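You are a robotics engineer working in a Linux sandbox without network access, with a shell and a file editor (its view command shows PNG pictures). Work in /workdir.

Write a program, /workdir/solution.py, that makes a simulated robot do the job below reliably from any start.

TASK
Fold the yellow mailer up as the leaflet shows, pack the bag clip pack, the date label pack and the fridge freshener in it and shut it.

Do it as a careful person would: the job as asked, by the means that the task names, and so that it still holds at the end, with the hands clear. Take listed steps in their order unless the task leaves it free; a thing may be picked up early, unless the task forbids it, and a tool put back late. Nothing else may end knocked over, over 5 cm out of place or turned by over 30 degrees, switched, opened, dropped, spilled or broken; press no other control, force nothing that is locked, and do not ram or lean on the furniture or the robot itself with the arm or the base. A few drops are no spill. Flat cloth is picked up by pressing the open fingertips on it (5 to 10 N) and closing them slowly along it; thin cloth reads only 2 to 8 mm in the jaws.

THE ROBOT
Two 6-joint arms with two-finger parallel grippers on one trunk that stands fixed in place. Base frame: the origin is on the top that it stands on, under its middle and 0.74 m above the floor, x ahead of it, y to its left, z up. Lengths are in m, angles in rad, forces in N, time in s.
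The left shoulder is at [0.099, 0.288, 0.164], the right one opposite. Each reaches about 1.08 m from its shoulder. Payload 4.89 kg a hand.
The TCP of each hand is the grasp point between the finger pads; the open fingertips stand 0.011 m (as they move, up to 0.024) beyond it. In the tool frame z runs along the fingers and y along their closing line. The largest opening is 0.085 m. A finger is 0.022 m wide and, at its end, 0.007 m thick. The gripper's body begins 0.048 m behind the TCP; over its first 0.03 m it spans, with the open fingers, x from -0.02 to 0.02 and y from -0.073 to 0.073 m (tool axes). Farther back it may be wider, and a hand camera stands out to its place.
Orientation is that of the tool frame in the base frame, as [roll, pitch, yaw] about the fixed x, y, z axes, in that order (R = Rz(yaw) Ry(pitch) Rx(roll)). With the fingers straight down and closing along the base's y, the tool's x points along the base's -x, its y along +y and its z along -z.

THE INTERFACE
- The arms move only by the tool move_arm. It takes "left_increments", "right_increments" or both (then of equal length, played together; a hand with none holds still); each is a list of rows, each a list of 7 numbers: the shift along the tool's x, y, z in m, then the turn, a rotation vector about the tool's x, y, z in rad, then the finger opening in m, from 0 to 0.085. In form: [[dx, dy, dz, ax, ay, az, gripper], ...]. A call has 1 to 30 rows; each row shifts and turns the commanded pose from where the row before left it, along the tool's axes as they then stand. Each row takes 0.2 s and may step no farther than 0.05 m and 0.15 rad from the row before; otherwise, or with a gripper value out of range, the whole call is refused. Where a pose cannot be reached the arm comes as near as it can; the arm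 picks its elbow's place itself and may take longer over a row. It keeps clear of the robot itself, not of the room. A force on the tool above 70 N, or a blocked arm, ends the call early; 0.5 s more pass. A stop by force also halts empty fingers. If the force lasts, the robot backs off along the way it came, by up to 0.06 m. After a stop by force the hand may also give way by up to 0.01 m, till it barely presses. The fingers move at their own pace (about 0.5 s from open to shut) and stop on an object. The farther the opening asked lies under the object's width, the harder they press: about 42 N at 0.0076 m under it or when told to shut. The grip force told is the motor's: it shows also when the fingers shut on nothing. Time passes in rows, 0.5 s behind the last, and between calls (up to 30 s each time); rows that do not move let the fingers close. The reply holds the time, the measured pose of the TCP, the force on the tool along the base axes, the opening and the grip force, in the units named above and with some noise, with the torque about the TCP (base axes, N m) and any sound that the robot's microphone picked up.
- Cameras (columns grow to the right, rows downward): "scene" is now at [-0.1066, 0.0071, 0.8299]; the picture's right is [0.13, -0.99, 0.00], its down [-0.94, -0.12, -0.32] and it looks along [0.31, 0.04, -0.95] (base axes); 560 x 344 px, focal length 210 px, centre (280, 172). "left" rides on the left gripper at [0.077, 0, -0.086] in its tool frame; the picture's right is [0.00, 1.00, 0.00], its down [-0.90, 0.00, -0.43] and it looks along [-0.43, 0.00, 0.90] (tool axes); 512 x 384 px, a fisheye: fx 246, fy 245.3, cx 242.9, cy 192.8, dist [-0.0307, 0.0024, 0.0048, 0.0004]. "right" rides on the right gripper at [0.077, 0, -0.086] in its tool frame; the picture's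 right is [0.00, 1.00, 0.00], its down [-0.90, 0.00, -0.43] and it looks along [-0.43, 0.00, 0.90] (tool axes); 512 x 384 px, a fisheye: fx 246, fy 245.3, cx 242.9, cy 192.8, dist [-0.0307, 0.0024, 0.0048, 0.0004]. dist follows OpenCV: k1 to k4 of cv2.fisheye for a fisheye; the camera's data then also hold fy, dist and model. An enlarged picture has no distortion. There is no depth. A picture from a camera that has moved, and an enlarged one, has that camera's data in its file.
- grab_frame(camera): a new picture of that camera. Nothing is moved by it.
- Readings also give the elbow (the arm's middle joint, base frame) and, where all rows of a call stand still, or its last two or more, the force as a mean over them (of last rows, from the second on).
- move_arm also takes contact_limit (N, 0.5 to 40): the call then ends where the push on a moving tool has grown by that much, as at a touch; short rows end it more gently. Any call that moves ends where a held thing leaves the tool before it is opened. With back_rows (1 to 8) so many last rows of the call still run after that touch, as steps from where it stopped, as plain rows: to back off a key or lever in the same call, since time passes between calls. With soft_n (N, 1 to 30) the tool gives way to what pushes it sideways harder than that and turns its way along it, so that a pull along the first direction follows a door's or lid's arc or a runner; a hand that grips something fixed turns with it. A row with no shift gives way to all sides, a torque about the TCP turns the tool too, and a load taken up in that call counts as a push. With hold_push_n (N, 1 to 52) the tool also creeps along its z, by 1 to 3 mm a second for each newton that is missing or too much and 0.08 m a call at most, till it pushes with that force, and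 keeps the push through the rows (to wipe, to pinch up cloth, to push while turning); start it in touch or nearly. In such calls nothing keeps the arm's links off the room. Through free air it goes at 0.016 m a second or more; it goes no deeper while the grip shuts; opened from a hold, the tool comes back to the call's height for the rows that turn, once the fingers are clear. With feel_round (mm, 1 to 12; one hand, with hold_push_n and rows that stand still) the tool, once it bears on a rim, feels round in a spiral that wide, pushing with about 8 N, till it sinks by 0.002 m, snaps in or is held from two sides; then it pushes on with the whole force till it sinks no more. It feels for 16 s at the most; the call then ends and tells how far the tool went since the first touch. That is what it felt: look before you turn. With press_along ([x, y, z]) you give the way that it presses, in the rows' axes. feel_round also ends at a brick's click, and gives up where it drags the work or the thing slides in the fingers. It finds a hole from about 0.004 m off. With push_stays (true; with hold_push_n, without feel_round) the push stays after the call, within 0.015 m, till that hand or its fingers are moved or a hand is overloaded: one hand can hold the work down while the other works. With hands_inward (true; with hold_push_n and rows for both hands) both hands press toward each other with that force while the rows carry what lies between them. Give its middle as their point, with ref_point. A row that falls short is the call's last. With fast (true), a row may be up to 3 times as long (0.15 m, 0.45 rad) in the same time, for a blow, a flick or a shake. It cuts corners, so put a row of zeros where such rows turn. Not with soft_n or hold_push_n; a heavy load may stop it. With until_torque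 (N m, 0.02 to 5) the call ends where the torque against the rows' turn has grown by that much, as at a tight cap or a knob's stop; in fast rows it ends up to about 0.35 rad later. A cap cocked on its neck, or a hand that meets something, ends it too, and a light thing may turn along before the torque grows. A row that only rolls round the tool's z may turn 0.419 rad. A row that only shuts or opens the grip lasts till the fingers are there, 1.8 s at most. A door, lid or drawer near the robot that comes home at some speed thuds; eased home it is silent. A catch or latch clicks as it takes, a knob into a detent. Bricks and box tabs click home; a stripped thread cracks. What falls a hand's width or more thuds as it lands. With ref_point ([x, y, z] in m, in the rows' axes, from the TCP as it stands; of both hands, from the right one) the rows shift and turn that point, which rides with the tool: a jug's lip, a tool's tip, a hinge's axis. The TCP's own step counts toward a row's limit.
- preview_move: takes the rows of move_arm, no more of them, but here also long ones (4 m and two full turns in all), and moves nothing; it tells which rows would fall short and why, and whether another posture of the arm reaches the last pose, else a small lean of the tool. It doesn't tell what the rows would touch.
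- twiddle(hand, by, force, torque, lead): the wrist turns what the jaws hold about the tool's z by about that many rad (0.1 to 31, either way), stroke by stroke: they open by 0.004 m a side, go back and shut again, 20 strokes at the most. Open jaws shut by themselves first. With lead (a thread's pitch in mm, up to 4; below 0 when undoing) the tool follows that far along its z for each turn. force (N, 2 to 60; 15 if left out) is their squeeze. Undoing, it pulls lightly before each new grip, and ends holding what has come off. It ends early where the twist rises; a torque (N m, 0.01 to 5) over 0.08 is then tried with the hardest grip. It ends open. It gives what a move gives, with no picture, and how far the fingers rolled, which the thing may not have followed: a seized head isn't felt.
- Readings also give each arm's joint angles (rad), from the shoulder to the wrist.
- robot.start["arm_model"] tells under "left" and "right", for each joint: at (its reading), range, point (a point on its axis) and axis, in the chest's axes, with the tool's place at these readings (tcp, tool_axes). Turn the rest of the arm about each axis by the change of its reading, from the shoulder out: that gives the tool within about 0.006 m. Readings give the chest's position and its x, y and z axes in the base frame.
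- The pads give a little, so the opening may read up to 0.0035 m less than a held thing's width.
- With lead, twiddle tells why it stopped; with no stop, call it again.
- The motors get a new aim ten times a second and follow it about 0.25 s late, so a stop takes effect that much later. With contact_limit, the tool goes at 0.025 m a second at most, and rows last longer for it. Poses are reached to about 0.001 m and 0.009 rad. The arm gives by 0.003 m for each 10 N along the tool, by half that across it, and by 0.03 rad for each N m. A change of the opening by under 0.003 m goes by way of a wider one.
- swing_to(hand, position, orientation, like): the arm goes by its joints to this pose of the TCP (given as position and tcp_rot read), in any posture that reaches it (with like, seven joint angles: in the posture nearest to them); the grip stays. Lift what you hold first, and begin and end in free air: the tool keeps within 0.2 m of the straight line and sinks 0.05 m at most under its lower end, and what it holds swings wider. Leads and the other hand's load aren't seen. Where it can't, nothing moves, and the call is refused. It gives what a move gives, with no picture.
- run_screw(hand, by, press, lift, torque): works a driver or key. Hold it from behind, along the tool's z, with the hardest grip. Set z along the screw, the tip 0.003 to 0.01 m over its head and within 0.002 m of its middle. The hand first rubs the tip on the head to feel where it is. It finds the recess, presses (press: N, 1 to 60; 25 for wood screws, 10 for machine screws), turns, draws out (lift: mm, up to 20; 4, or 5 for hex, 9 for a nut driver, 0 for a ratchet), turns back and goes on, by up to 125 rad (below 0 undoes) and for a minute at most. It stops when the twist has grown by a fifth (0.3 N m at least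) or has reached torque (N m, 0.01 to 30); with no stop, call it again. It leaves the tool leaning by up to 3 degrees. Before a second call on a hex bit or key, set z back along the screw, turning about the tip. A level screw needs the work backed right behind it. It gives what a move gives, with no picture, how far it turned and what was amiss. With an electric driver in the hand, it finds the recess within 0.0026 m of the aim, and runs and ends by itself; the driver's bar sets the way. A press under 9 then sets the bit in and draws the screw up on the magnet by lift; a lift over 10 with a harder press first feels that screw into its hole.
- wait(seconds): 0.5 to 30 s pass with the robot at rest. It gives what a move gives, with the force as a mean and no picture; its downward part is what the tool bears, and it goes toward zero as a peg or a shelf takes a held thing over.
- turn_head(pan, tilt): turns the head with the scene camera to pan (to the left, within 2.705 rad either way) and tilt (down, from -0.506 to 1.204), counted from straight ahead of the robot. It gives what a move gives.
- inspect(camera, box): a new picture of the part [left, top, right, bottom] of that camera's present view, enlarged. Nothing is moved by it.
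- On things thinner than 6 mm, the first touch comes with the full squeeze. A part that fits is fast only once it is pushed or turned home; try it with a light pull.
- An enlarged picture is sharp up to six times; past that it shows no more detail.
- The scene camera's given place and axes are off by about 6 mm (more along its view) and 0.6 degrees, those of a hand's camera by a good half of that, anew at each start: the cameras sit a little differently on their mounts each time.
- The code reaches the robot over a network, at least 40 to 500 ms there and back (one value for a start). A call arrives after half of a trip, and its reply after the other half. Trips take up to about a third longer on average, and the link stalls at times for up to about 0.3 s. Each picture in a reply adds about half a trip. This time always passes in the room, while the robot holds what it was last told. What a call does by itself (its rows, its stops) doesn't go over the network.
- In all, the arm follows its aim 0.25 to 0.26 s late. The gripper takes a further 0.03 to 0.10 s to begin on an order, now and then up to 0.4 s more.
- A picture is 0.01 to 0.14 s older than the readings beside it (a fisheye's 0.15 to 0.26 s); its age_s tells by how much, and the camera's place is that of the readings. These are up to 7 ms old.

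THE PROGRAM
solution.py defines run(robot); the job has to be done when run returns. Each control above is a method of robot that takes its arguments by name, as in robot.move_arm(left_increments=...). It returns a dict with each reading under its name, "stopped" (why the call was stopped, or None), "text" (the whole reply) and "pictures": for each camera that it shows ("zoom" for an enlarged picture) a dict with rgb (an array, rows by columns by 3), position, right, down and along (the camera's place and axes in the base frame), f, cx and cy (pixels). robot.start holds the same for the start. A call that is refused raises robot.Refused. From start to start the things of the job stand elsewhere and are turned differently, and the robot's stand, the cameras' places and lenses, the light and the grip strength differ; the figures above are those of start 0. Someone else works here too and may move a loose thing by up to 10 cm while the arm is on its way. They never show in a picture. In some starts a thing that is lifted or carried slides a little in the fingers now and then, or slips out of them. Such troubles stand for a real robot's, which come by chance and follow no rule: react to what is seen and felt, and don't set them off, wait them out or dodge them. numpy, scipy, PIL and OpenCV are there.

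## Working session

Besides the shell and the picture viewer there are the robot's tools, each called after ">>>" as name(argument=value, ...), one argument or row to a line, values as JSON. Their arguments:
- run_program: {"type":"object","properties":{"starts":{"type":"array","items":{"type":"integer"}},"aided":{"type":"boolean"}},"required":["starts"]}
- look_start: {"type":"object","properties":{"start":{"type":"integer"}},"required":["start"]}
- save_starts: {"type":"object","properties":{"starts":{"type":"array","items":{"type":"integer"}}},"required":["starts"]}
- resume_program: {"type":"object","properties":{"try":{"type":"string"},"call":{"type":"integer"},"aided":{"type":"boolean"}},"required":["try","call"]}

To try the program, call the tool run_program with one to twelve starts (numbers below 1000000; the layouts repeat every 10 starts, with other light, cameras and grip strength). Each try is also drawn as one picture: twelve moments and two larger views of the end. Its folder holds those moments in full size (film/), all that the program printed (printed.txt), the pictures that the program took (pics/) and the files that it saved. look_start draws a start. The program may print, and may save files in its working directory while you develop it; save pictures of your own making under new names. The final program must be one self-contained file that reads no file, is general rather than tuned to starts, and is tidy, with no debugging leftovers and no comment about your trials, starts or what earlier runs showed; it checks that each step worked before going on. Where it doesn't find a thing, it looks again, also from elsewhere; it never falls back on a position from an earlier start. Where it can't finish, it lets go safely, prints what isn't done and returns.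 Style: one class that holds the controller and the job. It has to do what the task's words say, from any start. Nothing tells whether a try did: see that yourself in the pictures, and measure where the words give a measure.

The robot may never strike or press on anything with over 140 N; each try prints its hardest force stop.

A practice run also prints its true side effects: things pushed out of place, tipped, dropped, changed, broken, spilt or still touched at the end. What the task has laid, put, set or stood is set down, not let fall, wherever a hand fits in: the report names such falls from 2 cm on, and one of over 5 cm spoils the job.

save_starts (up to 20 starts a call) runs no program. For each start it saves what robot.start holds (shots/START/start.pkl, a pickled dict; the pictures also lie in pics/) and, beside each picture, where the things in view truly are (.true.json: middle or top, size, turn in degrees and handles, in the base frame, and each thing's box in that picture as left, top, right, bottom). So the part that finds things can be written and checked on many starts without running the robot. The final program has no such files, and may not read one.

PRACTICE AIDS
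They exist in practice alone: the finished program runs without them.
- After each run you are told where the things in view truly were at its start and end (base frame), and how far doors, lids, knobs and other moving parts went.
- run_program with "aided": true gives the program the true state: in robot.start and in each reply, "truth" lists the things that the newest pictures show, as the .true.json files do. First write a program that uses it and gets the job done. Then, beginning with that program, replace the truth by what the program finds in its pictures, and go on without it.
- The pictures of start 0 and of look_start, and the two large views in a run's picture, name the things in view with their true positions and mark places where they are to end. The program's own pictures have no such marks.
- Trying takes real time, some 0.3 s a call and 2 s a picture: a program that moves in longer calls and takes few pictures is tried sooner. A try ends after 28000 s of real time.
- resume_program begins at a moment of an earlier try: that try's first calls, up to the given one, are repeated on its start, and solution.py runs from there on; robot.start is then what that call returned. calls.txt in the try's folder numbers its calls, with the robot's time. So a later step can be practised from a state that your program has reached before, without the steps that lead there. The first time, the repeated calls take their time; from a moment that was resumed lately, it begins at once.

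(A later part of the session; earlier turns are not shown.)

```bash
cd /workdir && cat src/30_fold.py src/40_sides.py; ls -d tries/09* 2>/dev/null | head -30; ls
```

```text
    # ---- Holding the mailer down ----

    def on_top(self, point, tool, opening=0.0):
        """The tips resting on a level face, round this point of the mailer."""
        rise = PAD[0] * abs(tool[2, 0]) + (PAD[1] + opening / 2) * abs(tool[2, 1])
        return self.at(point + rise * UP + (opening > 0) * tips_short(opening) * tool[:, 2], tool, opening)

    def press(self, hand, pose, newtons=26):
        """From just above it, press the tips on a spot."""
        tip, tool, opening = pose
        depth = min(newtons, 26) / STIFFNESS
        self.go(hand, *[(tip + height * UP, tool, opening) for height in (0.012, 0.004, 0.0, -0.5 * depth, -depth)])
        self.bear_down(hand, newtons)

    def bear_down(self, hand, newtons):
        for _ in range(4):
            missing = newtons - self.force(hand)[2]
            if missing < 0.15 * newtons:
                return
            self.go(hand, self.shifted(hand, -UP * min(0.005, 1.1 * missing / STIFFNESS)))
        if self.force(hand)[2] < 0.5 * newtons:
            raise Failed(f"the {self.real(hand)} hand finds nothing to press on")

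    def release(self, hand, rise=0.03):
        """Lift the tips off; open ones have been spread by the push and so are told to open a little."""
        opening = self.opening[hand] and min(0.085, self.reply[hand + "_gripper_width"] + 0.005)
        tip, tool = self.measured(hand)
        self.move({hand: [(tip + 0.002 * UP, tool, opening)]})
        self.go(hand, self.shifted(hand, rise * UP))

    def best_path(self, hand, options, other):
        """Of several ways to do a step, given in the mailer's axes, the one with the most room."""
        paths = [[self.at(*pose) for pose in path] for path in options]
        return max(paths, key=lambda path: self.room_for(hand, path[::3] + path[-1:], self.arm(OTHER[hand], other)))

    def hold_and_approach(self, holder, hold, start, newtons=26):
        """Hold the mailer with one hand, with the other one ready to begin."""
        if self.force(holder)[2] > 10 and np.linalg.norm((self.measured(holder)[0] - hold[0])[:2]) < 0.012:
            self.travel(OTHER[holder], start)
            return self.bear_down(holder, newtons)
        for hand in HANDS:
            if self.force(hand)[2] > 5:
                self.release(hand)
        self.approach({holder: (hold[0] + 0.03 * UP, *hold[1:]), OTHER[holder]: start})
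        self.confirm()
        self.press(holder, hold, newtons)

    def follow(self, hand, path, **options):
        self.go(hand, *[self.at(*pose) for pose in path], **options)

    def draw_back(self):
        """Let go of the card and take the hands up, the one last that holds it down."""
        for hand in sorted(HANDS, key=lambda hand: self.force(hand)[2] > 5):
            if self.carried == hand:
                self.put_back(hand)
            if self.opening[hand] < 0.02 and self.reply[hand + "_gripper_width"] > 0.0015:
                self.move({hand: [self.shifted(hand, 0, 0.045)]})
            if self.force(hand)[2] > 5:
                self.release(hand)
            if self.aim[hand][0][2] < 0.16:
                rise = max(0.04, 0.13 - self.aim[hand][0][2])
                pose = self.backed(self.shifted(hand, 0), rise)
                if joints_for(hand, *pose[:2]) is None or self.wall_gap(self.arm(hand, pose)) < 0.01:
                    pose = self.shifted(hand, rise * UP)
                self.move({hand: [pose]}, step=0.015)

    def lean_on(self, hand, out, newtons, most):
        """Creep inward till the fingers push with this force; an edge has to be met within most."""
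        tip, tool = self.aim[hand]
        for _ in range(4):
            self.go(hand, *[self.shifted(hand, 0)] * 9, hold_push_n=newtons, press_along=tool.T @ -out)
            if (tip - self.aim[hand][0]) @ out > most:
                break
            if self.force(hand) @ out > newtons - 2.5:
                return
        raise Failed("the fingers missed the edge of the card")

    def meet_edge(self, hand, pose, out, low):
        """Come up to a panel's edge: by feel where it lies low; one that stands higher gives way and cannot be felt."""
        if low:
            self.lean_on(hand, out, 5, 0.028)
        else:
            self.go(hand, pose)

    def scoop(self, hand, hold, hinge, out, length, top, cameras):
        """Take a flat panel's edge up by the friction of a pad, so that it stays a little off the table."""
        frame = turn(UP, self.place[2])
        angles, outward = np.linspace(0.06 / length, top, int(top * length / 0.9) + 2), frame @ out
        ways = [[pad_on_edge(hinge, out, angle, length, leaning(out, 6, camera)) for angle in angles] for camera in cameras]
        tip, tool, opening = self.best_path(hand, ways, hold)[0]
        self.hold_and_approach(OTHER[hand], hold, (tip + 0.005 * outward + 0.035 * UP, tool, opening), 32)
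        self.go(hand, *[(tip + 0.005 * outward + height * UP, tool, opening) for height in (0.012, 0.004, 0.001, -0.001)])
        for _ in range(4):
            if not 1.5 < self.force(hand)[2] < 5 and self.measured(hand)[0][2] > tip[2] - 0.005:
                self.go(hand, self.shifted(hand, UP * (self.force(hand)[2] - 3.5) / 2500))
        self.lean_on(hand, outward, 12, 0.016)
        off = self.aim[hand][0] - tip
        for low, high in zip(angles, angles[1:]):
            shares = np.linspace(0, 1, 11)[1:] ** 1.5 if low == angles[0] else np.array([0.12, 0.3, 0.55, 0.8, 1.0])
            poses = [self.at(*pad_on_edge(hinge, out, angle, length, frame.T @ tool)) for angle in low + shares * (high - low)]
            self.go(hand, *[(at + off, tool, opening) for at, _, _ in poses])
            if self.force(hand) @ outward < 1.8:
                break
            radial = np.cos(np.radians(high)) * outward + np.sin(np.radians(high)) * UP
            off = off + 0.00015 * (self.force(hand) @ radial - 11) * outward
        self.go(hand, self.shifted(hand, 0.008 * outward), self.shifted(hand, 0.025 * outward + 0.02 * UP))

    def free_edge(self, panel, point, hinge, out):
        """Angle and distance from a crease to the underside of a free edge, as the card now stands."""
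        rotation, shift = panel_frames((0, 0, 0), self.creases)[panel]
        chord = rotation @ point + shift - hinge - CARD / 2 * UP
        return np.degrees(np.arctan2(chord[2], chord @ out)), np.hypot(chord[2], chord @ out)

    def edge_height(self, panel, point):
        return outer_face(self.creases, panel, *point[:2])[0][2]

    def under_edge(self, hinge, out, angle, length, tool):
        """How far the tips can reach past an edge and still clear the table."""
        room = on_edge(hinge, out, angle, length, tool)[2] - PAD[0] * abs(tool[2, 0]) - 0.002
        if room < 0.003:
            raise Failed("the card lies too flat for a finger to get under it")
        return min(0.022, room / -tool[2, 2])

    # ---- Front and back walls ----

    def work_line(self):
        """Where across the blank the left hand fits in between the mast and its own base."""
        return max(0.026, self.place[1] - 0.123)

    def hold_floor(self):
        return self.on_top(np.array([self.work_line() + 0.004, 0.034, CARD]), leaning(unit(X + Y), 25, unit(X + Y)))

    def scoop_end(self, end):
        """Lift the edge of the front wall (end -1) or of the tuck flap (end 1) off the table."""
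        length, top = (WALL, 48) if end < 0 else (FLAP_END - LID, 39)
        self.loose = ("front",) if end < 0 else ("lid", "flap")
        self.scoop("left", self.hold_floor(), np.array([self.work_line(), -HALF_Y if end < 0 else LID, 0]), end * Y, length, top, (X, -X))
        self.creases.update({"front": 20} if end < 0 else {"lid": 8})
        self.locate()

    def hold_side(self):
        return self.on_top(np.array([0.205, 0, CARD]), leaning(X, 12, X), 0.062)

    def overhangs(self):
        return self.at(FLAP_END * Y, np.eye(3))[0][0] > self.table[1] + 0.04

    def raise_back(self):
        """Swing back wall, lid and flap up by the flap's edge, without sliding on it, so that the lid stays straight."""
        hinge, outward = np.array([0.055, HALF_Y, 0]), turn(UP, self.place[2]) @ Y
        start, length = self.free_edge("flap", FLAP_END * Y, hinge, Y)
        behind = self.walls[1] - self.at(FLAP_END * Y, np.eye(3))[0][0]
        leans = [np.interp(behind, (0.07, 0.13), ends) for ends in ((-3, 8), (22, 31), (35, 35))]

        def tool(angle):
            return leaning(Y, 40 if self.overhangs() else np.interp(angle, (28, 66, 90), leans), -Y)

        overlap = 0.025 if self.overhangs() else self.under_edge(hinge, Y, start, length, tool(start))
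        first = self.at(on_edge(hinge, Y, start, length, tool(start), overlap), tool(start))
        self.hold_and_approach("right", self.hold_side(), self.backed((first[0] + 0.01 * outward, *first[1:]), 0.05))
        self.loose = ("back", "lid", "flap")
        self.go("left", *[self.backed((first[0] + 0.01 * outward, *first[1:]), back) for back in (0.008, 0)])
        self.meet_edge("left", first, outward, start < 15 and not self.overhangs())
        off = self.aim["left"][0] - first[0]
        poses = [self.at(on_edge(hinge, Y, angle, length + np.interp(angle - start, (0, 8, 40), (0, -0.0015, 0.002)), tool(angle), overlap), tool(angle))
                 for angle in start + (58 - start) * np.linspace(0, 1, 26)[1:] ** 1.3]
        self.go("left", *[(tip + off, *rest) for tip, *rest in poses])
        self.check("rising", "left")
        radius = length - overlap + 0.003
        self.follow("left", [(on_panel(hinge, Y, angle, radius + 0.00006 * (angle - 60), tool(angle)), tool(angle)) for angle in range(64, 137, 6)])
        self.check("up", "left")
        self.follow("left", [(on_panel(hinge, Y, angle, radius, tool(angle)), tool(angle)) for angle in range(124, 75, -12)] +
                    [(on_panel(hinge, Y, 74, length + 0.035, tool(76)), tool(76))])
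        self.creases["back"] = 62
        self.locate()
        self.expect(self.creases["back"] > 40, "the back wall has not come up")

    def fold_back(self):
        hinge, start = np.array([0.08, HALF_Y, 0]), self.creases["back"]
        angles = [start - 10, *np.linspace(start, 124, 8), *np.linspace(128, OVERFOLD["back"], 9), OVERFOLD["back"]]
        tools = [leaning(Y, np.interp(angle, (70, 140), (46, 30)), Y) for angle in angles]
        poses = [self.at(on_wall(hinge, Y, angle, tool), tool) for angle, tool in zip(angles, tools)]
        self.hold_and_approach("right", self.hold_side(), self.backed(poses[0], 0.05), 34)
        self.loose = ("back", "lid", "flap")
        self.go("left", *poses, step=0.02)
        self.check("over", "left")
        self.go("left", *poses[-4::-2], poses[0], self.backed(poses[0], 0.05), step=0.025)
        self.creases.update({"back": 76, ("back ear", 1): -6, ("back ear", -1): -6})
        self.locate()
        self.expect(self.creases["back"] > 62, "the back wall does not stay up")

    def fold_front(self):
        hinge, tool = np.array([self.work_line(), -HALF_Y, 0]), leaning(-Y, 28, -Y)
        start = self.creases["front"]
        overlap = min(0.014, self.under_edge(hinge, -Y, start, WALL, tool))
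        first = on_edge(hinge, -Y, start, WALL, tool, overlap) - 0.012 * Y
        self.hold_and_approach("right", self.hold_floor(), self.at(first + 0.04 * UP, tool), 30)
        self.loose = ("front",)
        self.creases.update({"front": 82, ("front ear", 1): -19, ("front ear", -1): -19})
        rising = [(on_edge(hinge, -Y, angle, WALL - 0.002, tool, overlap), tool) for angle in np.arange(start, 60, 8)]
        angles = (*range(65, 125, 10), *np.linspace(126, OVERFOLD["front"], 11), OVERFOLD["front"])
        over = [(on_wall(hinge, -Y, angle, tool), tool) for angle in angles]
        self.follow("left", [(first, tool)] + rising + over, step=0.012)
        self.check("over", "left")
        self.follow("left", over[-4::-2] + over[:1] + [(over[0][0] + 0.06 * UP, tool)], step=0.02)
        self.locate()
        self.expect(self.creases["front"] > 70, "the front wall does not stay up")

    def front_wall(self):
        self.bring_to(FOR_WALLS)
        if self.creases["front"] < 14:
            self.scoop_end(-1)
        if self.creases["front"] < 78:
            self.fold_front()

    def back_wall(self):
        self.bring_to(FOR_WALLS)
        if self.creases["back"] < 40:
            if not self.overhangs() and self.edge_height("flap", FLAP_END * Y) < 0.012:
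                self.scoop_end(1)
            self.raise_back()
        self.fold_back()

    # ---- Moving the box by one of its walls ----

    def box_room(self, hand, grip, route):
        """The room that an arm has while it leads the box along a route with this grip."""
        here, rooms = self.place, []
        for self.place in route:
            pose = self.at(*grip)
            room = self.room_for(hand, [pose], self.arm(OTHER[hand], self.rest_poses(OTHER[hand])[0]))
            if room > -1:
                room = min(room, point_gap(tuple(part[:9] for part in self.arm(hand, pose)), self.obstacles()))
            rooms.append(room)
        self.place = here
        return min(rooms)

    def squeeze(self, hand, thickness):
        """Shut the fingers, all in one go so that they press with their whole force, on a wall this thick."""
        self.go(hand, self.shifted(hand, 0, 0.0))
        if not -0.0022 < self.reply[hand + "_gripper_width"] - thickness < 0.002:
            raise Failed("the fingers missed the wall")

    def pinch_front(self, hand, grip, look=False):
        """Take the front wall between the fingers from above, which stands it upright."""
        tip, tool, _ = self.at(grip[0] - 0.012 * Y, grip[1])
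        self.travel(hand, (tip + 0.055 * UP, tool, 0.05))
        if look:
            self.confirm()
        self.go(hand, *[(tip + height * UP, tool, 0.05) for height in (0.04, 0.025, 0.01, 0)], self.at(*grip, 0.035))
        self.squeeze(hand, CARD)
        self.creases["front"] = 82

    def lead(self, hand, grip, goal):
        """Slide the box, held by a wall, to another place."""
        poses = []
        for self.place in route_between(self.place, goal):
            poses.append(self.at(*grip[:2]))
        self.go(hand, *poses, poses[-1])

    def unpinch(self, hand):
        self.go(hand, self.shifted(hand, 0, 0.035))
        self.go(hand, self.shifted(hand, 0.065 * UP), step=0.025)

    def shift_box(self, goal):
        route = route_between(self.place, goal)
        grips = [(hand, (np.array([x, -HALF_Y, 0.045]), axes(-UP, camera)))
                 for hand in HANDS for x in (0.05, -0.05, 0.072, -0.072) for camera in (X, -X)]
        rooms = [self.box_room(*each, route[[0, len(route) // 2, -1]]) for each in grips]
        hand, grip = grips[np.argmax([room if abs(grip[0][0]) < 0.06 else min(room, 0.004) for room, (_, grip) in zip(rooms, grips)])]
        self.draw_back()
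        self.make_way(hand)
        self.pinch_front(hand, grip, look=True)
        self.lead(hand, grip, goal)
        self.unpinch(hand)

    def bring_to(self, goal, slack=0.012):
        """Get the mailer to a place, by whatever part of it can be held by now."""
        self.place[2] = goal[2] + (self.place[2] - goal[2] + 180) % 360 - 180
        if np.abs((self.place - goal) / (slack, slack, 400 * slack)).max() < 1:
            return
        if self.creases["front"] > 55:
            self.shift_box(goal)
        else:
            self.draw_back()
            return self.slide_blank()
        self.locate()

    # ---- Ears and side walls ----

    def side_hold(self, side):
        """For the first side the other hand presses the floor down; for the second, the first side."""
        return self.on_top(np.array([-0.055, 0, CARD]), leaning(-Y, 4, -Y), 0.05) if side > 0 else self.hold_rim(1, 11)

    def fold_ear(self, side, end):
        hand, wall = HANDS[side > 0], "back" if end > 0 else "front"
        path = [self.at(*pose) for pose in ear_path(side, end, self.creases[wall], 156)]
        self.hold_and_approach(OTHER[hand], self.side_hold(side), self.backed(path[0], 0.04))
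        self.loose = (ear := (wall + " ear", side),)
        self.go(hand, *path, path[-1], step=0.014)
        self.check("ear", hand)
        self.go(hand, *path[-3:12:-2], path[12], self.backed(path[12], 0.09), step=0.02)
        self.creases[ear] = 80
        self.locate()
        self.expect(self.creases[ear] > 74, "an ear does not stay in")

    def scoop_side(self, side):
        self.loose = (("outer", side), ("inner", side))
        self.scoop(HANDS[side > 0], self.side_hold(side), np.array([side * 0.18, 0, 0]), side * X, SIDE_END - 0.18, 50, (-Y,))
        self.creases["inner", side] = 15
        self.locate()

    def raise_side(self, side):
        """Stand the inner wall up, pinch it, and lift the outer wall by it."""
        hand, out, hinge = HANDS[side > 0], side * X, np.array([side * 0.18, 0, 0])
        start, length = self.free_edge(("inner", side), SIDE_END * out, hinge, out)
        tool, outward = leaning(out, 10, -Y), turn(UP, self.place[2]) @ out
        overlap = min(0.016, self.under_edge(hinge, out, start, length, tool))
        first = self.at(*pad_on_edge(hinge, out, start, length, tool, 0.06, overlap))
        self.hold_and_approach(OTHER[hand], self.side_hold(side), self.backed((first[0] + 0.008 * outward, *first[1:]), 0.04))
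        self.loose = (("outer", side), ("inner", side))
        self.go(hand, *[self.backed((first[0] + 0.008 * outward, *first[1:]), back) for back in (0.008, 0)])
        self.meet_edge(hand, first, outward, start < 20)
        off = self.aim[hand][0] - first[0]
        poses = [self.at(*pad_on_edge(hinge, out, angle, length, tool, 0.06, np.interp(angle, (45, 80), (overlap, 0.03))))
                 for angle in start + (80 - start) * np.linspace(0, 1, 20)[1:] ** 1.3]

        def pinched(angle, lean, opening=0.0):
            a, tool = np.radians(angle), leaning(out, lean, -Y)
            crease = HALF_X * out + (WALL_TOP - HALF_X + 0.003) * (np.cos(a) * out + np.sin(a) * UP) + CARD / 2 * UP
            return self.at(crease - 0.043 * tool[:, 2], tool, opening)

        self.go(hand, *[(tip + off, *rest) for tip, *rest in poses], pinched(0, 10, 0.04), pinched(0, 10, 0.03))
        self.check("standing", hand)
        self.squeeze(hand, CARD)
        self.go(hand, *[pinched(angle, np.interp(angle, (0, 75), (10, -12))) for angle in range(5, 76, 5)], step=0.012)
        self.check("up", hand)
        self.go(hand, pinched(60, 0), pinched(45, 10))
        self.go(hand, self.shifted(hand, 0, 0.06))
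        self.go(hand, self.backed(self.shifted(hand, 0.015 * outward), 0.05))
        self.creases.update({("outer", side): 36, ("inner", side): 29})
        self.locate()
        self.expect(self.creases["outer", side] > 22, "a side wall has not come up")

    def roll_side(self, side):
        """Stand a side wall up and roll its inner wall over till it nearly meets the ears."""
        hand, start = HANDS[side > 0], self.creases["outer", side]
        path = [self.at(*pose) for pose in (reroll_path(side, start - 8) if self.creases["inner", side] > 48 else roll_path(side, start - 10))]
        self.hold_and_approach(OTHER[hand], self.side_hold(side), self.backed(path[0], 0.05))
        self.loose = (("outer", side), ("inner", side))
        self.go(hand, *path[:-5], step=0.012)
        self.go(hand, *path[-5:], path[-1], step=0.006)
        self.check("rolled", hand)
        self.creases.update({("outer", side): 88, ("top", side): 16, ("inner", side): 108, ("front ear", side): 90, ("back ear", side): 90})

    def hold_back_wall(self, other=None):
        """From the left, pinch the back wall and its open ear, which stands the wall upright. other: where the right hand waits."""
        tip, tool = np.array([-0.091, HALF_Y, 0.028]), leaning(-X, 55, -X)
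        wide = self.at(tip + 0.014 * Y, tool, 0.065)
        if other:
            self.approach({"left": self.backed(wide, 0.085), "right": other})
            self.confirm()
        else:
            self.travel("left", self.backed(wide, 0.085))
        self.go("left", wide, self.at(tip, tool, 0.04), step=0.02)
        self.squeeze("left", CARD)
        self.creases["back"] = 88

    @staticmethod
    def side_grip(side, lean, height):
        return np.array([side * 0.0995, 0, height]), turn(X, lean) @ axes(-UP, -Y)

    def press_home(self, hand):
        """Press till both tabs have clicked and sit firmly. Where friction holds the wall up, easing off lets it settle."""
        clicks = self.clicks
        for _ in range(3):
            for _ in range(9):
                if self.force(hand)[2] > (24 if self.clicks >= clicks + 2 else 43):
                    break
                self.go(hand, *[self.shifted(hand, -0.0035 * UP)] * 2)
            home = self.clicks >= clicks + 2
            self.check("pressed", hand)
            for _ in range(3):
                if self.force(hand)[2] > 12:
                    self.go(hand, *[self.shifted(hand, 0.0035 * UP)] * 2)
            if home:
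                return True
        return self.clicks > clicks

    def lock_side(self, side):
        """Pinch the rolled wall flat, then slide down it till the palm presses its top and the tabs click home."""
        hand = HANDS[side > 0]
        tip, tool = self.side_grip(side, 18, 0.036)
        self.go(hand, self.at(tip - side * 0.0135 * X + 0.006 * UP, tool, 0.042), self.at(tip - side * 0.0065 * X, tool, 0.036), step=0.006)
        for lean in (18, 10, 24):
            self.go(hand, self.shifted(hand, 0, 0.0))
            self.go(hand, self.at(tip, tool))
            self.expect(0.006 < self.reply[hand + "_gripper_width"] < 0.02, "a side wall is not rolled in between the fingers")
            self.check("shut", hand)
            self.go(hand, self.at(tip, tool, 0.014))
            self.go(hand, self.at(*self.side_grip(side, lean, 0.016), 0.014), step=0.006)
            self.go(hand, self.shifted(hand, 0, DOUBLE_WALL - 0.001))
            home = self.press_home(hand)
            self.go(hand, self.shifted(hand, 0.003 * UP), self.shifted(hand, 0.006 * UP, 0.016))
            self.go(hand, self.at(tip, tool, 0.016), step=0.008)
            if home:
                break
        self.go(hand, self.shifted(hand, 0, 0.045))
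        self.go(hand, self.backed(self.shifted(hand, 0), 0.07), step=0.025)
        self.draw_back()
        self.creases.update({("outer", side): 90, ("top", side): 79, ("inner", side): 101, "front": 83, "back": 83})
        self.loose = (("outer", side),)
        self.locate()
        if self.creases["outer", side] < 82:
            self.creases.update({("top", side): 42, ("inner", side): 72})
            raise Failed("the tabs of a side wall did not click home")
        self.creases["outer", side] = 90
        self.locked.append(side)

    def bend_lid_back(self):
        """With the back wall held, bend the lid back a little, out of the way of the hands."""
        self.bring_to(FOR_RIGHT, 0.02)
        hinge, tool = np.array([0.02, HALF_Y, WALL]), leaning(-Y, 30, -Y)
        start = min(52, 150 - self.creases["back"] - self.creases["lid"])
        path = [self.at(on_panel(hinge, -Y, angle, 0.085, tool), tool) for angle in np.linspace(start, 131, 8)]
        self.hold_back_wall(self.backed(path[0], 0.06))
        self.loose = ("lid", "flap")
        self.go("right", *path, path[-1], step=0.02)
        self.check("lid back", "right")
        self.go("right", *path[-2:1:-1])
        self.draw_back()
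        self.creases.update(back=90, lid=-15)
        self.locate()
        self.expect(self.creases["back"] + self.creases["lid"] < 78, "the lid does not stay back")

    def side_wall(self, side):
        """Ears in, outer wall up, inner wall rolled in till its tabs click."""
        self.bring_to(FOR_RIGHT if side > 0 else FOR_LEFT)
        for end, ear in ((1, "back ear"), (-1, "front ear")):
            if self.creases[ear, side] < 74:
                self.fold_ear(side, end)
        if self.creases["outer", side] < 22:
            if self.edge_height(("inner", side), SIDE_END * side * X) < 0.012:
                self.scoop_side(side)
            self.raise_side(side)
        self.roll_side(side)
        if side > 0:
            # The wall's top only clears the ears while front and back wall stand upright; later the first side sees to that.
            self.release("left", 0.1)
            self.pinch_front("left", (np.array([-0.04, -HALF_Y, 0.045]), axes(-UP, -X)))
            self.unpinch("left")
            self.hold_back_wall()
        self.lock_side(side)
dev
final.py
final_091.py
pics
runs
shots
solution.py
src
src_061
src_065
start0
```

```bash
cd /workdir && ls runs | tail -15 && ls runs/091_start8797 runs/091_start8797/pics | head -30; tail -60 runs/091_start8797/calls.txt | cut -c1-200; cat dev/dbg.py
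```

```text
089_start87
089_start88
089_start89
090_start87
091_start1090
091_start10999
091_start2191
091_start3292
091_start4393
091_start5494
091_start6595
091_start7696
091_start8797
091_start9898
092_start8797
runs/091_start8797:
calls.txt
film
film.png
pics
printed.txt
solution.py

runs/091_start8797/pics:
000_left.json
000_left.png
000_right.json
000_right.png
000_scene.json
000_scene.png
003_scene.json
003_scene.png
004_zoom.json
004_zoom.png
005_zoom.json
005_zoom.png
006_zoom.json
006_zoom.png
007_left.json
007_left.png
008_right.json
008_right.png
013_scene.json
013_scene.png
014_zoom.json
535 999.2 s move_arm
536 1006.0 s move_arm
537 1008.8 s move_arm
538 1009.1 s inspect
539 1009.5 s grab_frame
540 1010.0 s grab_frame
541 1015.8 s move_arm
542 1018.2 s move_arm
543 1019.4 s move_arm
544 1023.4 s move_arm
545 1025.5 s move_arm
546 1027.3 s move_arm
547 1028.5 s move_arm
548 1028.8 s inspect
549 1029.3 s grab_frame
550 1029.8 s grab_frame
551 1037.5 s move_arm
552 1039.5 s move_arm
553 1046.3 s move_arm
554 1051.5 s move_arm
555 1053.0 s move_arm
556 1054.0 s move_arm
557 1055.3 s move_arm
558 1056.8 s move_arm
559 1057.8 s move_arm
560 1059.2 s move_arm
561 1059.5 s inspect
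562 1060.0 s grab_frame
563 1060.5 s grab_frame
564 1066.4 s move_arm
565 1066.7 s grab_frame
566 1068.7 s inspect
567 1069.2 s grab_frame
568 1069.7 s grab_frame
569 1074.1 s move_arm
570 1075.7 s move_arm
571 1076.0 s inspect
572 1076.5 s grab_frame
573 1077.0 s grab_frame
574 1080.4 s move_arm
575 1081.9 s move_arm
576 1087.4 s move_arm
577 1091.6 s move_arm
578 1091.9 s inspect
579 1092.4 s grab_frame
580 1092.9 s grab_frame
581 1096.2 s move_arm
582 1103.0 s move_arm
583 1105.2 s move_arm
584 1106.1 s move_arm
585 1107.1 s move_arm
586 1110.7 s move_arm
587 1115.9 s move_arm
588 1116.9 s move_arm
589 1118.3 s move_arm
590 1118.6 s inspect
591 1119.1 s grab_frame
592 1119.6 s grab_frame
593 1125.0 s move_arm
594 1129.7 s move_arm


import os, pickle, copy, sys, time
np.set_printoptions(precision=4, suppress=True, linewidth=200)
LOG = open('log.txt', 'w'); STATES = open('state.pkl', 'wb')
def log(*a): print(*a, file=LOG, flush=True)
START = int(os.path.basename(os.getcwd()).split('start')[-1].split('_')[0]) if 'start' in os.getcwd() else int(os.environ.get('START', 5))
TABLES = {0:(-.33,.39,-.62,.72),1:(-.38,.34,-.58,.77),2:(-.33,.39,-.63,.72),3:(-.33,.39,-.63,.72),4:(-.33,.39,-.63,.72),9:(-.38,.34,-.67,.68),
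          5:(-.10,.61,-.72,.62),6:(-.10,.62,-.82,.53),7:(-.14,.58,-.87,.48),8:(-.10,.62,-.82,.53)}
LEAF={0:(-.06,.443,81),1:(-.073,.51,78),2:(-.072,.425,80.5),3:(-.055,.43,84),4:(-.075,.48,79.5),9:(-.068,.40,84),5:(.334,-.43,259),6:(.373,-.478,258),7:(.253,-.595,256),8:(.35,-.548,259.5)}
def crease_key(n):
    w = n.split()[2:]
    s = {'right': 1, 'left': -1}.get(w[0])
    if s is None: return {'front wall': 'front', 'back wall': 'back', 'lid': 'lid', 'tuck flap': 'flap'}.get(' '.join(w))
    return ({'outer wall': 'outer', 'wall top': 'top', 'inner wall': 'inner', 'front ear': 'front ear', 'back ear': 'back ear', 'lid wing': 'wing'}[' '.join(w[1:])], s)
def short(k): return k if isinstance(k, str) else ('R' if k[1] > 0 else 'L') + ''.join(x[0] for x in k[0].split()) + ('' if ' ' in k[0] else k[0][1:3])
class Spy:
    def __init__(s, r): s.r = r; s.last = {}
    def __getattr__(s, n):
        f = getattr(s.r, n)
        if n not in ('grab_frame', 'inspect'): return f
        def g(**k): s.last = f(**k); return s.last
        return g
class Dev(MailerJob):
    KEEP = 'aim opening place creases packs room table'.split()
    verbose = True
    def __init__(s, robot):
        super().__init__(Spy(robot)); s.S = {}; s.n = 0
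    def truth_room(s):
        sys.path.insert(0, '/workdir/dev'); from room import room_points
        s.table = TABLES[START % 10]; s.walls = (min(s.table[0], -.3), s.table[1] + (.005 if s.table[1] > .5 else .45))
        face = leaflet_face(np.linspace(-0.215, 0.215, 12), np.linspace(0.005, 0.31, 8))
        s.room = placed(np.concatenate([face, face[::2] * (1, -0.25, 1) + (0, 0.195, 0)]), LEAF[START % 10])
    def resume(s, run):
        S = {}; f = open('/workdir/runs/%s/state.pkl' % run, 'rb')
        try:
            while True: k, v = pickle.load(f); S[k] = v
        except EOFError: pass
        k = min(S, key=lambda t: abs(t - s.reply['clock']))
        log('resumed', k, s.reply['clock']); s.__dict__.update(S[k]); s.read(s.robot.start); s.overview = s.view('scene')
    def save(s):
        pickle.dump((s.reply['clock'], s.state()), STATES); STATES.flush()
    def mark(s, name):
        s.save(); log('#### MARK', name, 'clock', s.reply['clock'])
    def loc(s, p): return turn(UP, -s.place[2]) @ (p - (s.place[0], s.place[1], 0))
    def move(s, paths, step=0.045, goes_on=3, **o):
        if goes_on < 3: log('   (going on)')
        r = super().move(paths, step, goes_on, **o)
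        import traceback; caller = [f.name for f in traceback.extract_stack()[::-1] if f.name not in ('move', 'go', 'go_both', 'follow')][0]
        if s.verbose or r:
            for h, poses in paths.items():
                p, R = s.measured(h); M = turn(UP, -s.place[2])
                snd = [l for l in s.reply['text'].split('\n') if not l.startswith(('left', 'right', 'clock', 'chest', 'head', 'truth', 'stops so far', 'stopped'))]
                log('%.1f' % s.reply['clock'], caller, h[0], np.round(s.loc(p) * 1000).astype(int), 'e', np.round(M @ (p - poses[-1][0]) * 1000, 1), 'F', np.round(M @ s.force(h)).astype(int),
                    'w%.1f' % (s.reply[h + '_gripper_width'] * 1000) + ('/%.0fN' % s.reply[s.real(h) + '_grip_force'] if 1.5 < s.reply[s.real(h) + '_grip_force'] and s.reply[h + '_gripper_width'] > .0008 else ''), ('H%s' % np.round(M @ s.force(OTHER[h])).astype(int) if len(paths) == 1 and np.linalg.norm(s.force(OTHER[h])) > 2 else ''), (str(r)[15:300 if s.n < 1 else 60] if r else ''), *[x[:120] for x in snd], *([s.reply['text'].split('out of reach')[1][:220]] if r == 'out of reach' else []))
        s.n += bool(r); s.save()
        return r
    def parking(s, name, free):
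        r = super().parking(name, free); log('PARK', name, r); return r
    def drag_pack(s, name, free):
        a = s.packs[name].copy(); super().drag_pack(name, free); log('PARK drag', name, a, s.packs.get(name))
    def stroke(s, route):
        r = super().stroke(route); log('STROKE', s.place, len(r['left']), len(route), [(np.round(s.loc(p[0][0]) * 1000), p[0][1][0, 2].round(1)) for p in r.values()]); return r
    def plan(s, hand, pose):
        try: return super().plan(hand, pose)
        except Failed:
            scene = (max(pose[2], s.opening[hand]), s.arm(OTHER[hand]), s.obstacles())
            pickle.dump((hand, pose, s.state(), {k: v for k, v in s.reply.items() if k[:4] in ('left', 'righ')}), open('noway%d.pkl' % len(s.dead_ends), 'wb'))
            for p in (s.aim[hand], pose):
                q = joints_for(hand, *p[:2]); log('  NOWAY', hand, p[0].round(3), p[1][:, 2].round(2), 'q', None if q is None else q.round(2), (s.clearances(hand, q, *scene) * 1000).round(), 'other', s.aim[OTHER[hand]][0].round(2))
            raise
    frozen = False
    def take_aim(s, h):
        if not s.frozen: super().take_aim(h)
    def note(s, *a):
        import traceback; log('  note', *a, [f.name for f in traceback.extract_tb(a[-1].__traceback__)][1:] if isinstance(a[-1], Exception) else '')
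    def truth(s, *cams):
        T = {}
        for c in cams:
            for t in map(s.mirror_truth, s.robot.grab_frame(camera=s.real(c)).get('truth', [])): T[t['name']] = t
        return T
    def show(s, T, tag):
        o = []
        for n, t in T.items():
            if 'now' in t and abs(t['now']) > 1.4: o.append('%s=%.0f' % (short(crease_key(n)), t['now']))
            elif n == 'yellow mailer': o.insert(0, 'M%s/%s/t%s' % (np.round(s.loc(np.array(t['centre'])) * 1000), t['yaw'], t['tilt']))
        log('  TRUTH', tag, *o)
    def check(s, tag, *cams):
        if CHECKS and 'truth' in s.robot.start: s.show(s.truth(*(cams or ('left', 'right'))), tag)
    T = {}; shots = []; count = 0
    def mirror_truth(s, t):
        if not s.mirrored: return t
        t = dict(t); t['name'] = t['name'].replace('left', '@').replace('right', 'left').replace('@', 'right')
        if 'centre' in t: t['centre'] = t['centre'] * MIRROR
        if 'yaw' in t: t['yaw'] = round((-t['yaw']) % 360 - 180, 1)
        return t
    def picture(s, camera, box):
        pic = super().picture(camera, box)
        for t in map(s.mirror_truth, s.robot.last.get('truth', [])): Dev.T[t['name']] = t
        Dev.shots.append((camera, {**pic, 'rgb': cv2.imencode('.png', pic['rgb'])[1]}, {k: v for k, v in s.reply.items() if k[:4] in ('left', 'righ')}, dict(s.opening), box))
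        return pic
    def state(s): return copy.deepcopy({k: v for k, v in s.__dict__.items() if k not in ('robot', 'reply', 'S', 'n', 'random', 'overview', 'verbose', 'look_around')})
    def record(s, kind, f, *a):
        outer = (Dev.T, Dev.shots); Dev.T, Dev.shots = {}, []; before = s.state(); Dev.count += 1; number = Dev.count; t = time.process_time()
        try: return f(*a)
        finally:
            os.makedirs('looks', exist_ok=True)
            pickle.dump(dict(kind=kind, args=a, before=before, after=s.state(), shots=Dev.shots, truth=Dev.T, clock=s.reply['clock']), open('looks/%03d_%s.pkl' % (number, kind), 'wb'))
            s.report(kind, number, a, before, time.process_time() - t)
    def true_place(s, T):
        m = T['yellow mailer']; yaw = m['yaw']
        return np.array([m['centre'][0], m['centre'][1], s.place[2] + (yaw - s.place[2] + 180) % 360 - 180])
    def report(s, kind, number, a, before, cpu):
        T = Dev.T; o = []
        if kind in ('locate', 'calibrate', 'confirm') and 'yellow mailer' in T:
            e = (s.place - s.true_place(T)) * (1000, 1000, 1); o.append('err %s' % e.round(1))
            bad = {crease_key(n): t['now'] for n, t in T.items() if 'now' in t and abs(t['now'] - s.creases[crease_key(n)]) > 2.5}
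            o += ['%s%+.0f' % (short(k), s.creases[k] - v) for k, v in bad.items()]
            if GUARD and kind == 'locate':
                if np.abs(e / ((3.5, 3.5, 2) if s.calibrated else (10, 10, 3))).max() > 1: s.place = s.true_place(T); o.append('OVERRIDE place')
                for k, v in bad.items():
                    if abs(v - s.creases[k]) > 6: s.creases[k] = v; o.append('OVERRIDE ' + short(k))
        if kind in ('survey', 'find_packs', 'look_at_pack'):
            for n in PACKS if kind != 'look_at_pack' else a[1:]:
                if n in T and n in s.packs: e = s.packs[n] - (*T[n]['centre'][:2], T[n]['yaw']); o.append('%s %s' % (n[:3], np.round([e[0] * 1000, e[1] * 1000, (e[2] + 90) % 180 - 90], 1)))
                elif n not in s.packed: o.append(n[:3] + (' ?' if n in s.packs else ' NOT FOUND'))
        if kind == 'survey': o += [np.round(s.table, 2), np.round(s.walls, 2), s.room[:1]]
        if kind == 'calibrate': o += [(c, np.round(m * (1000, 1000, 1000, 1, 1, 1), 1)) for c, m in s.mounts.items()]
        log('  LOOK', number, kind, 'clock', s.reply['clock'], 'pics', len(Dev.shots), 'cpu %.0f' % cpu, *s.last, *o); s.last = ()
        if kind == 'locate':
            if T: s.show(T, 'locate')
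            else: log('  SEEN', s.place, *['%s=%.0f' % (short(k), v) for k, v in s.creases.items() if abs(v) > 1.4])
        s.save()
    last = ()
    def fit(s, *a):
        r = super().fit(*a); s.last = ['share %.2f' % r.share] + ['%s~%.1f' % (short(k), r.spread[k]) for k in s.loose]; return r
    def locate(s, trust=0.07): return s.record('locate', super().locate, trust)
    def confirm(s): return s.record('confirm', super().confirm)
    def calibrate(s): return s.record('calibrate', super().calibrate)
    def find_packs(s): return s.record('find_packs', super().find_packs)
    def look_at_pack(s, *a): return s.record('look_at_pack', super().look_at_pack, *a)
    def spot_packs(s, views, names):
        r = super().spot_packs(views, names)
        log('  spot', len(views), [(n[:3], s.packs[n].round(3), match(views, pack_template(n), s.packs[n][None])[0].round(1)) for n in names if n in s.packs]); return r
    def find_leaflet(s, views):
        r = super().find_leaflet(views); log('  leaflet', r); return r
    def allow_for_walls(s, far):
        pickle.dump(dict(shots=Dev.shots, truth=Dev.T, far=far), open('survey.pkl', 'wb')); super().allow_for_walls(far); log('  WALLS', np.round(s.table, 2), np.round(s.walls, 2), far, s.room.mean(0) if len(s.room) else None)
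    stage = 0
    def persist(s, stage, *a):
        Dev.called = getattr(Dev, 'called', -1) + 1
        if Dev.called < s.stage: return
        if Dev.called > UNTIL: raise SystemExit
        s.stage = Dev.called; s.mark('%d %s %s' % (Dev.called, stage.__name__, a))
        return super().persist(stage, *a)
    def seed(s):
        s.truth_room()
        d = pickle.load(open('/workdir/dev/layouts.pkl', 'rb'))[START % 10]
        s.place = np.array(d['yellow mailer']); s.packs = {n: np.array(d.get(n, (.195, .426, 0))) for n in PACKS}
        if s.room[:, 1].sum() > 0:
            s.mirrored = True; s.room = s.room * MIRROR; s.table = (*s.table[:2], -s.table[3], -s.table[2]); s.begin(s.robot.now)
            s.place = s.place * (1, -1, -1) - (0, 0, 180); s.packs = {n: p * (1, -1, -1) for n, p in s.packs.items()}


def run(robot):
    j = Dev(robot)
    try: main(j)
    except SystemExit: log('STOPPED AS ASKED')
    except Exception as e:
        import traceback; log('FAIL', repr(e), [(f.name, f.lineno) for f in traceback.extract_tb(e.__traceback__)][1:]); print('FAIL', repr(e))
```

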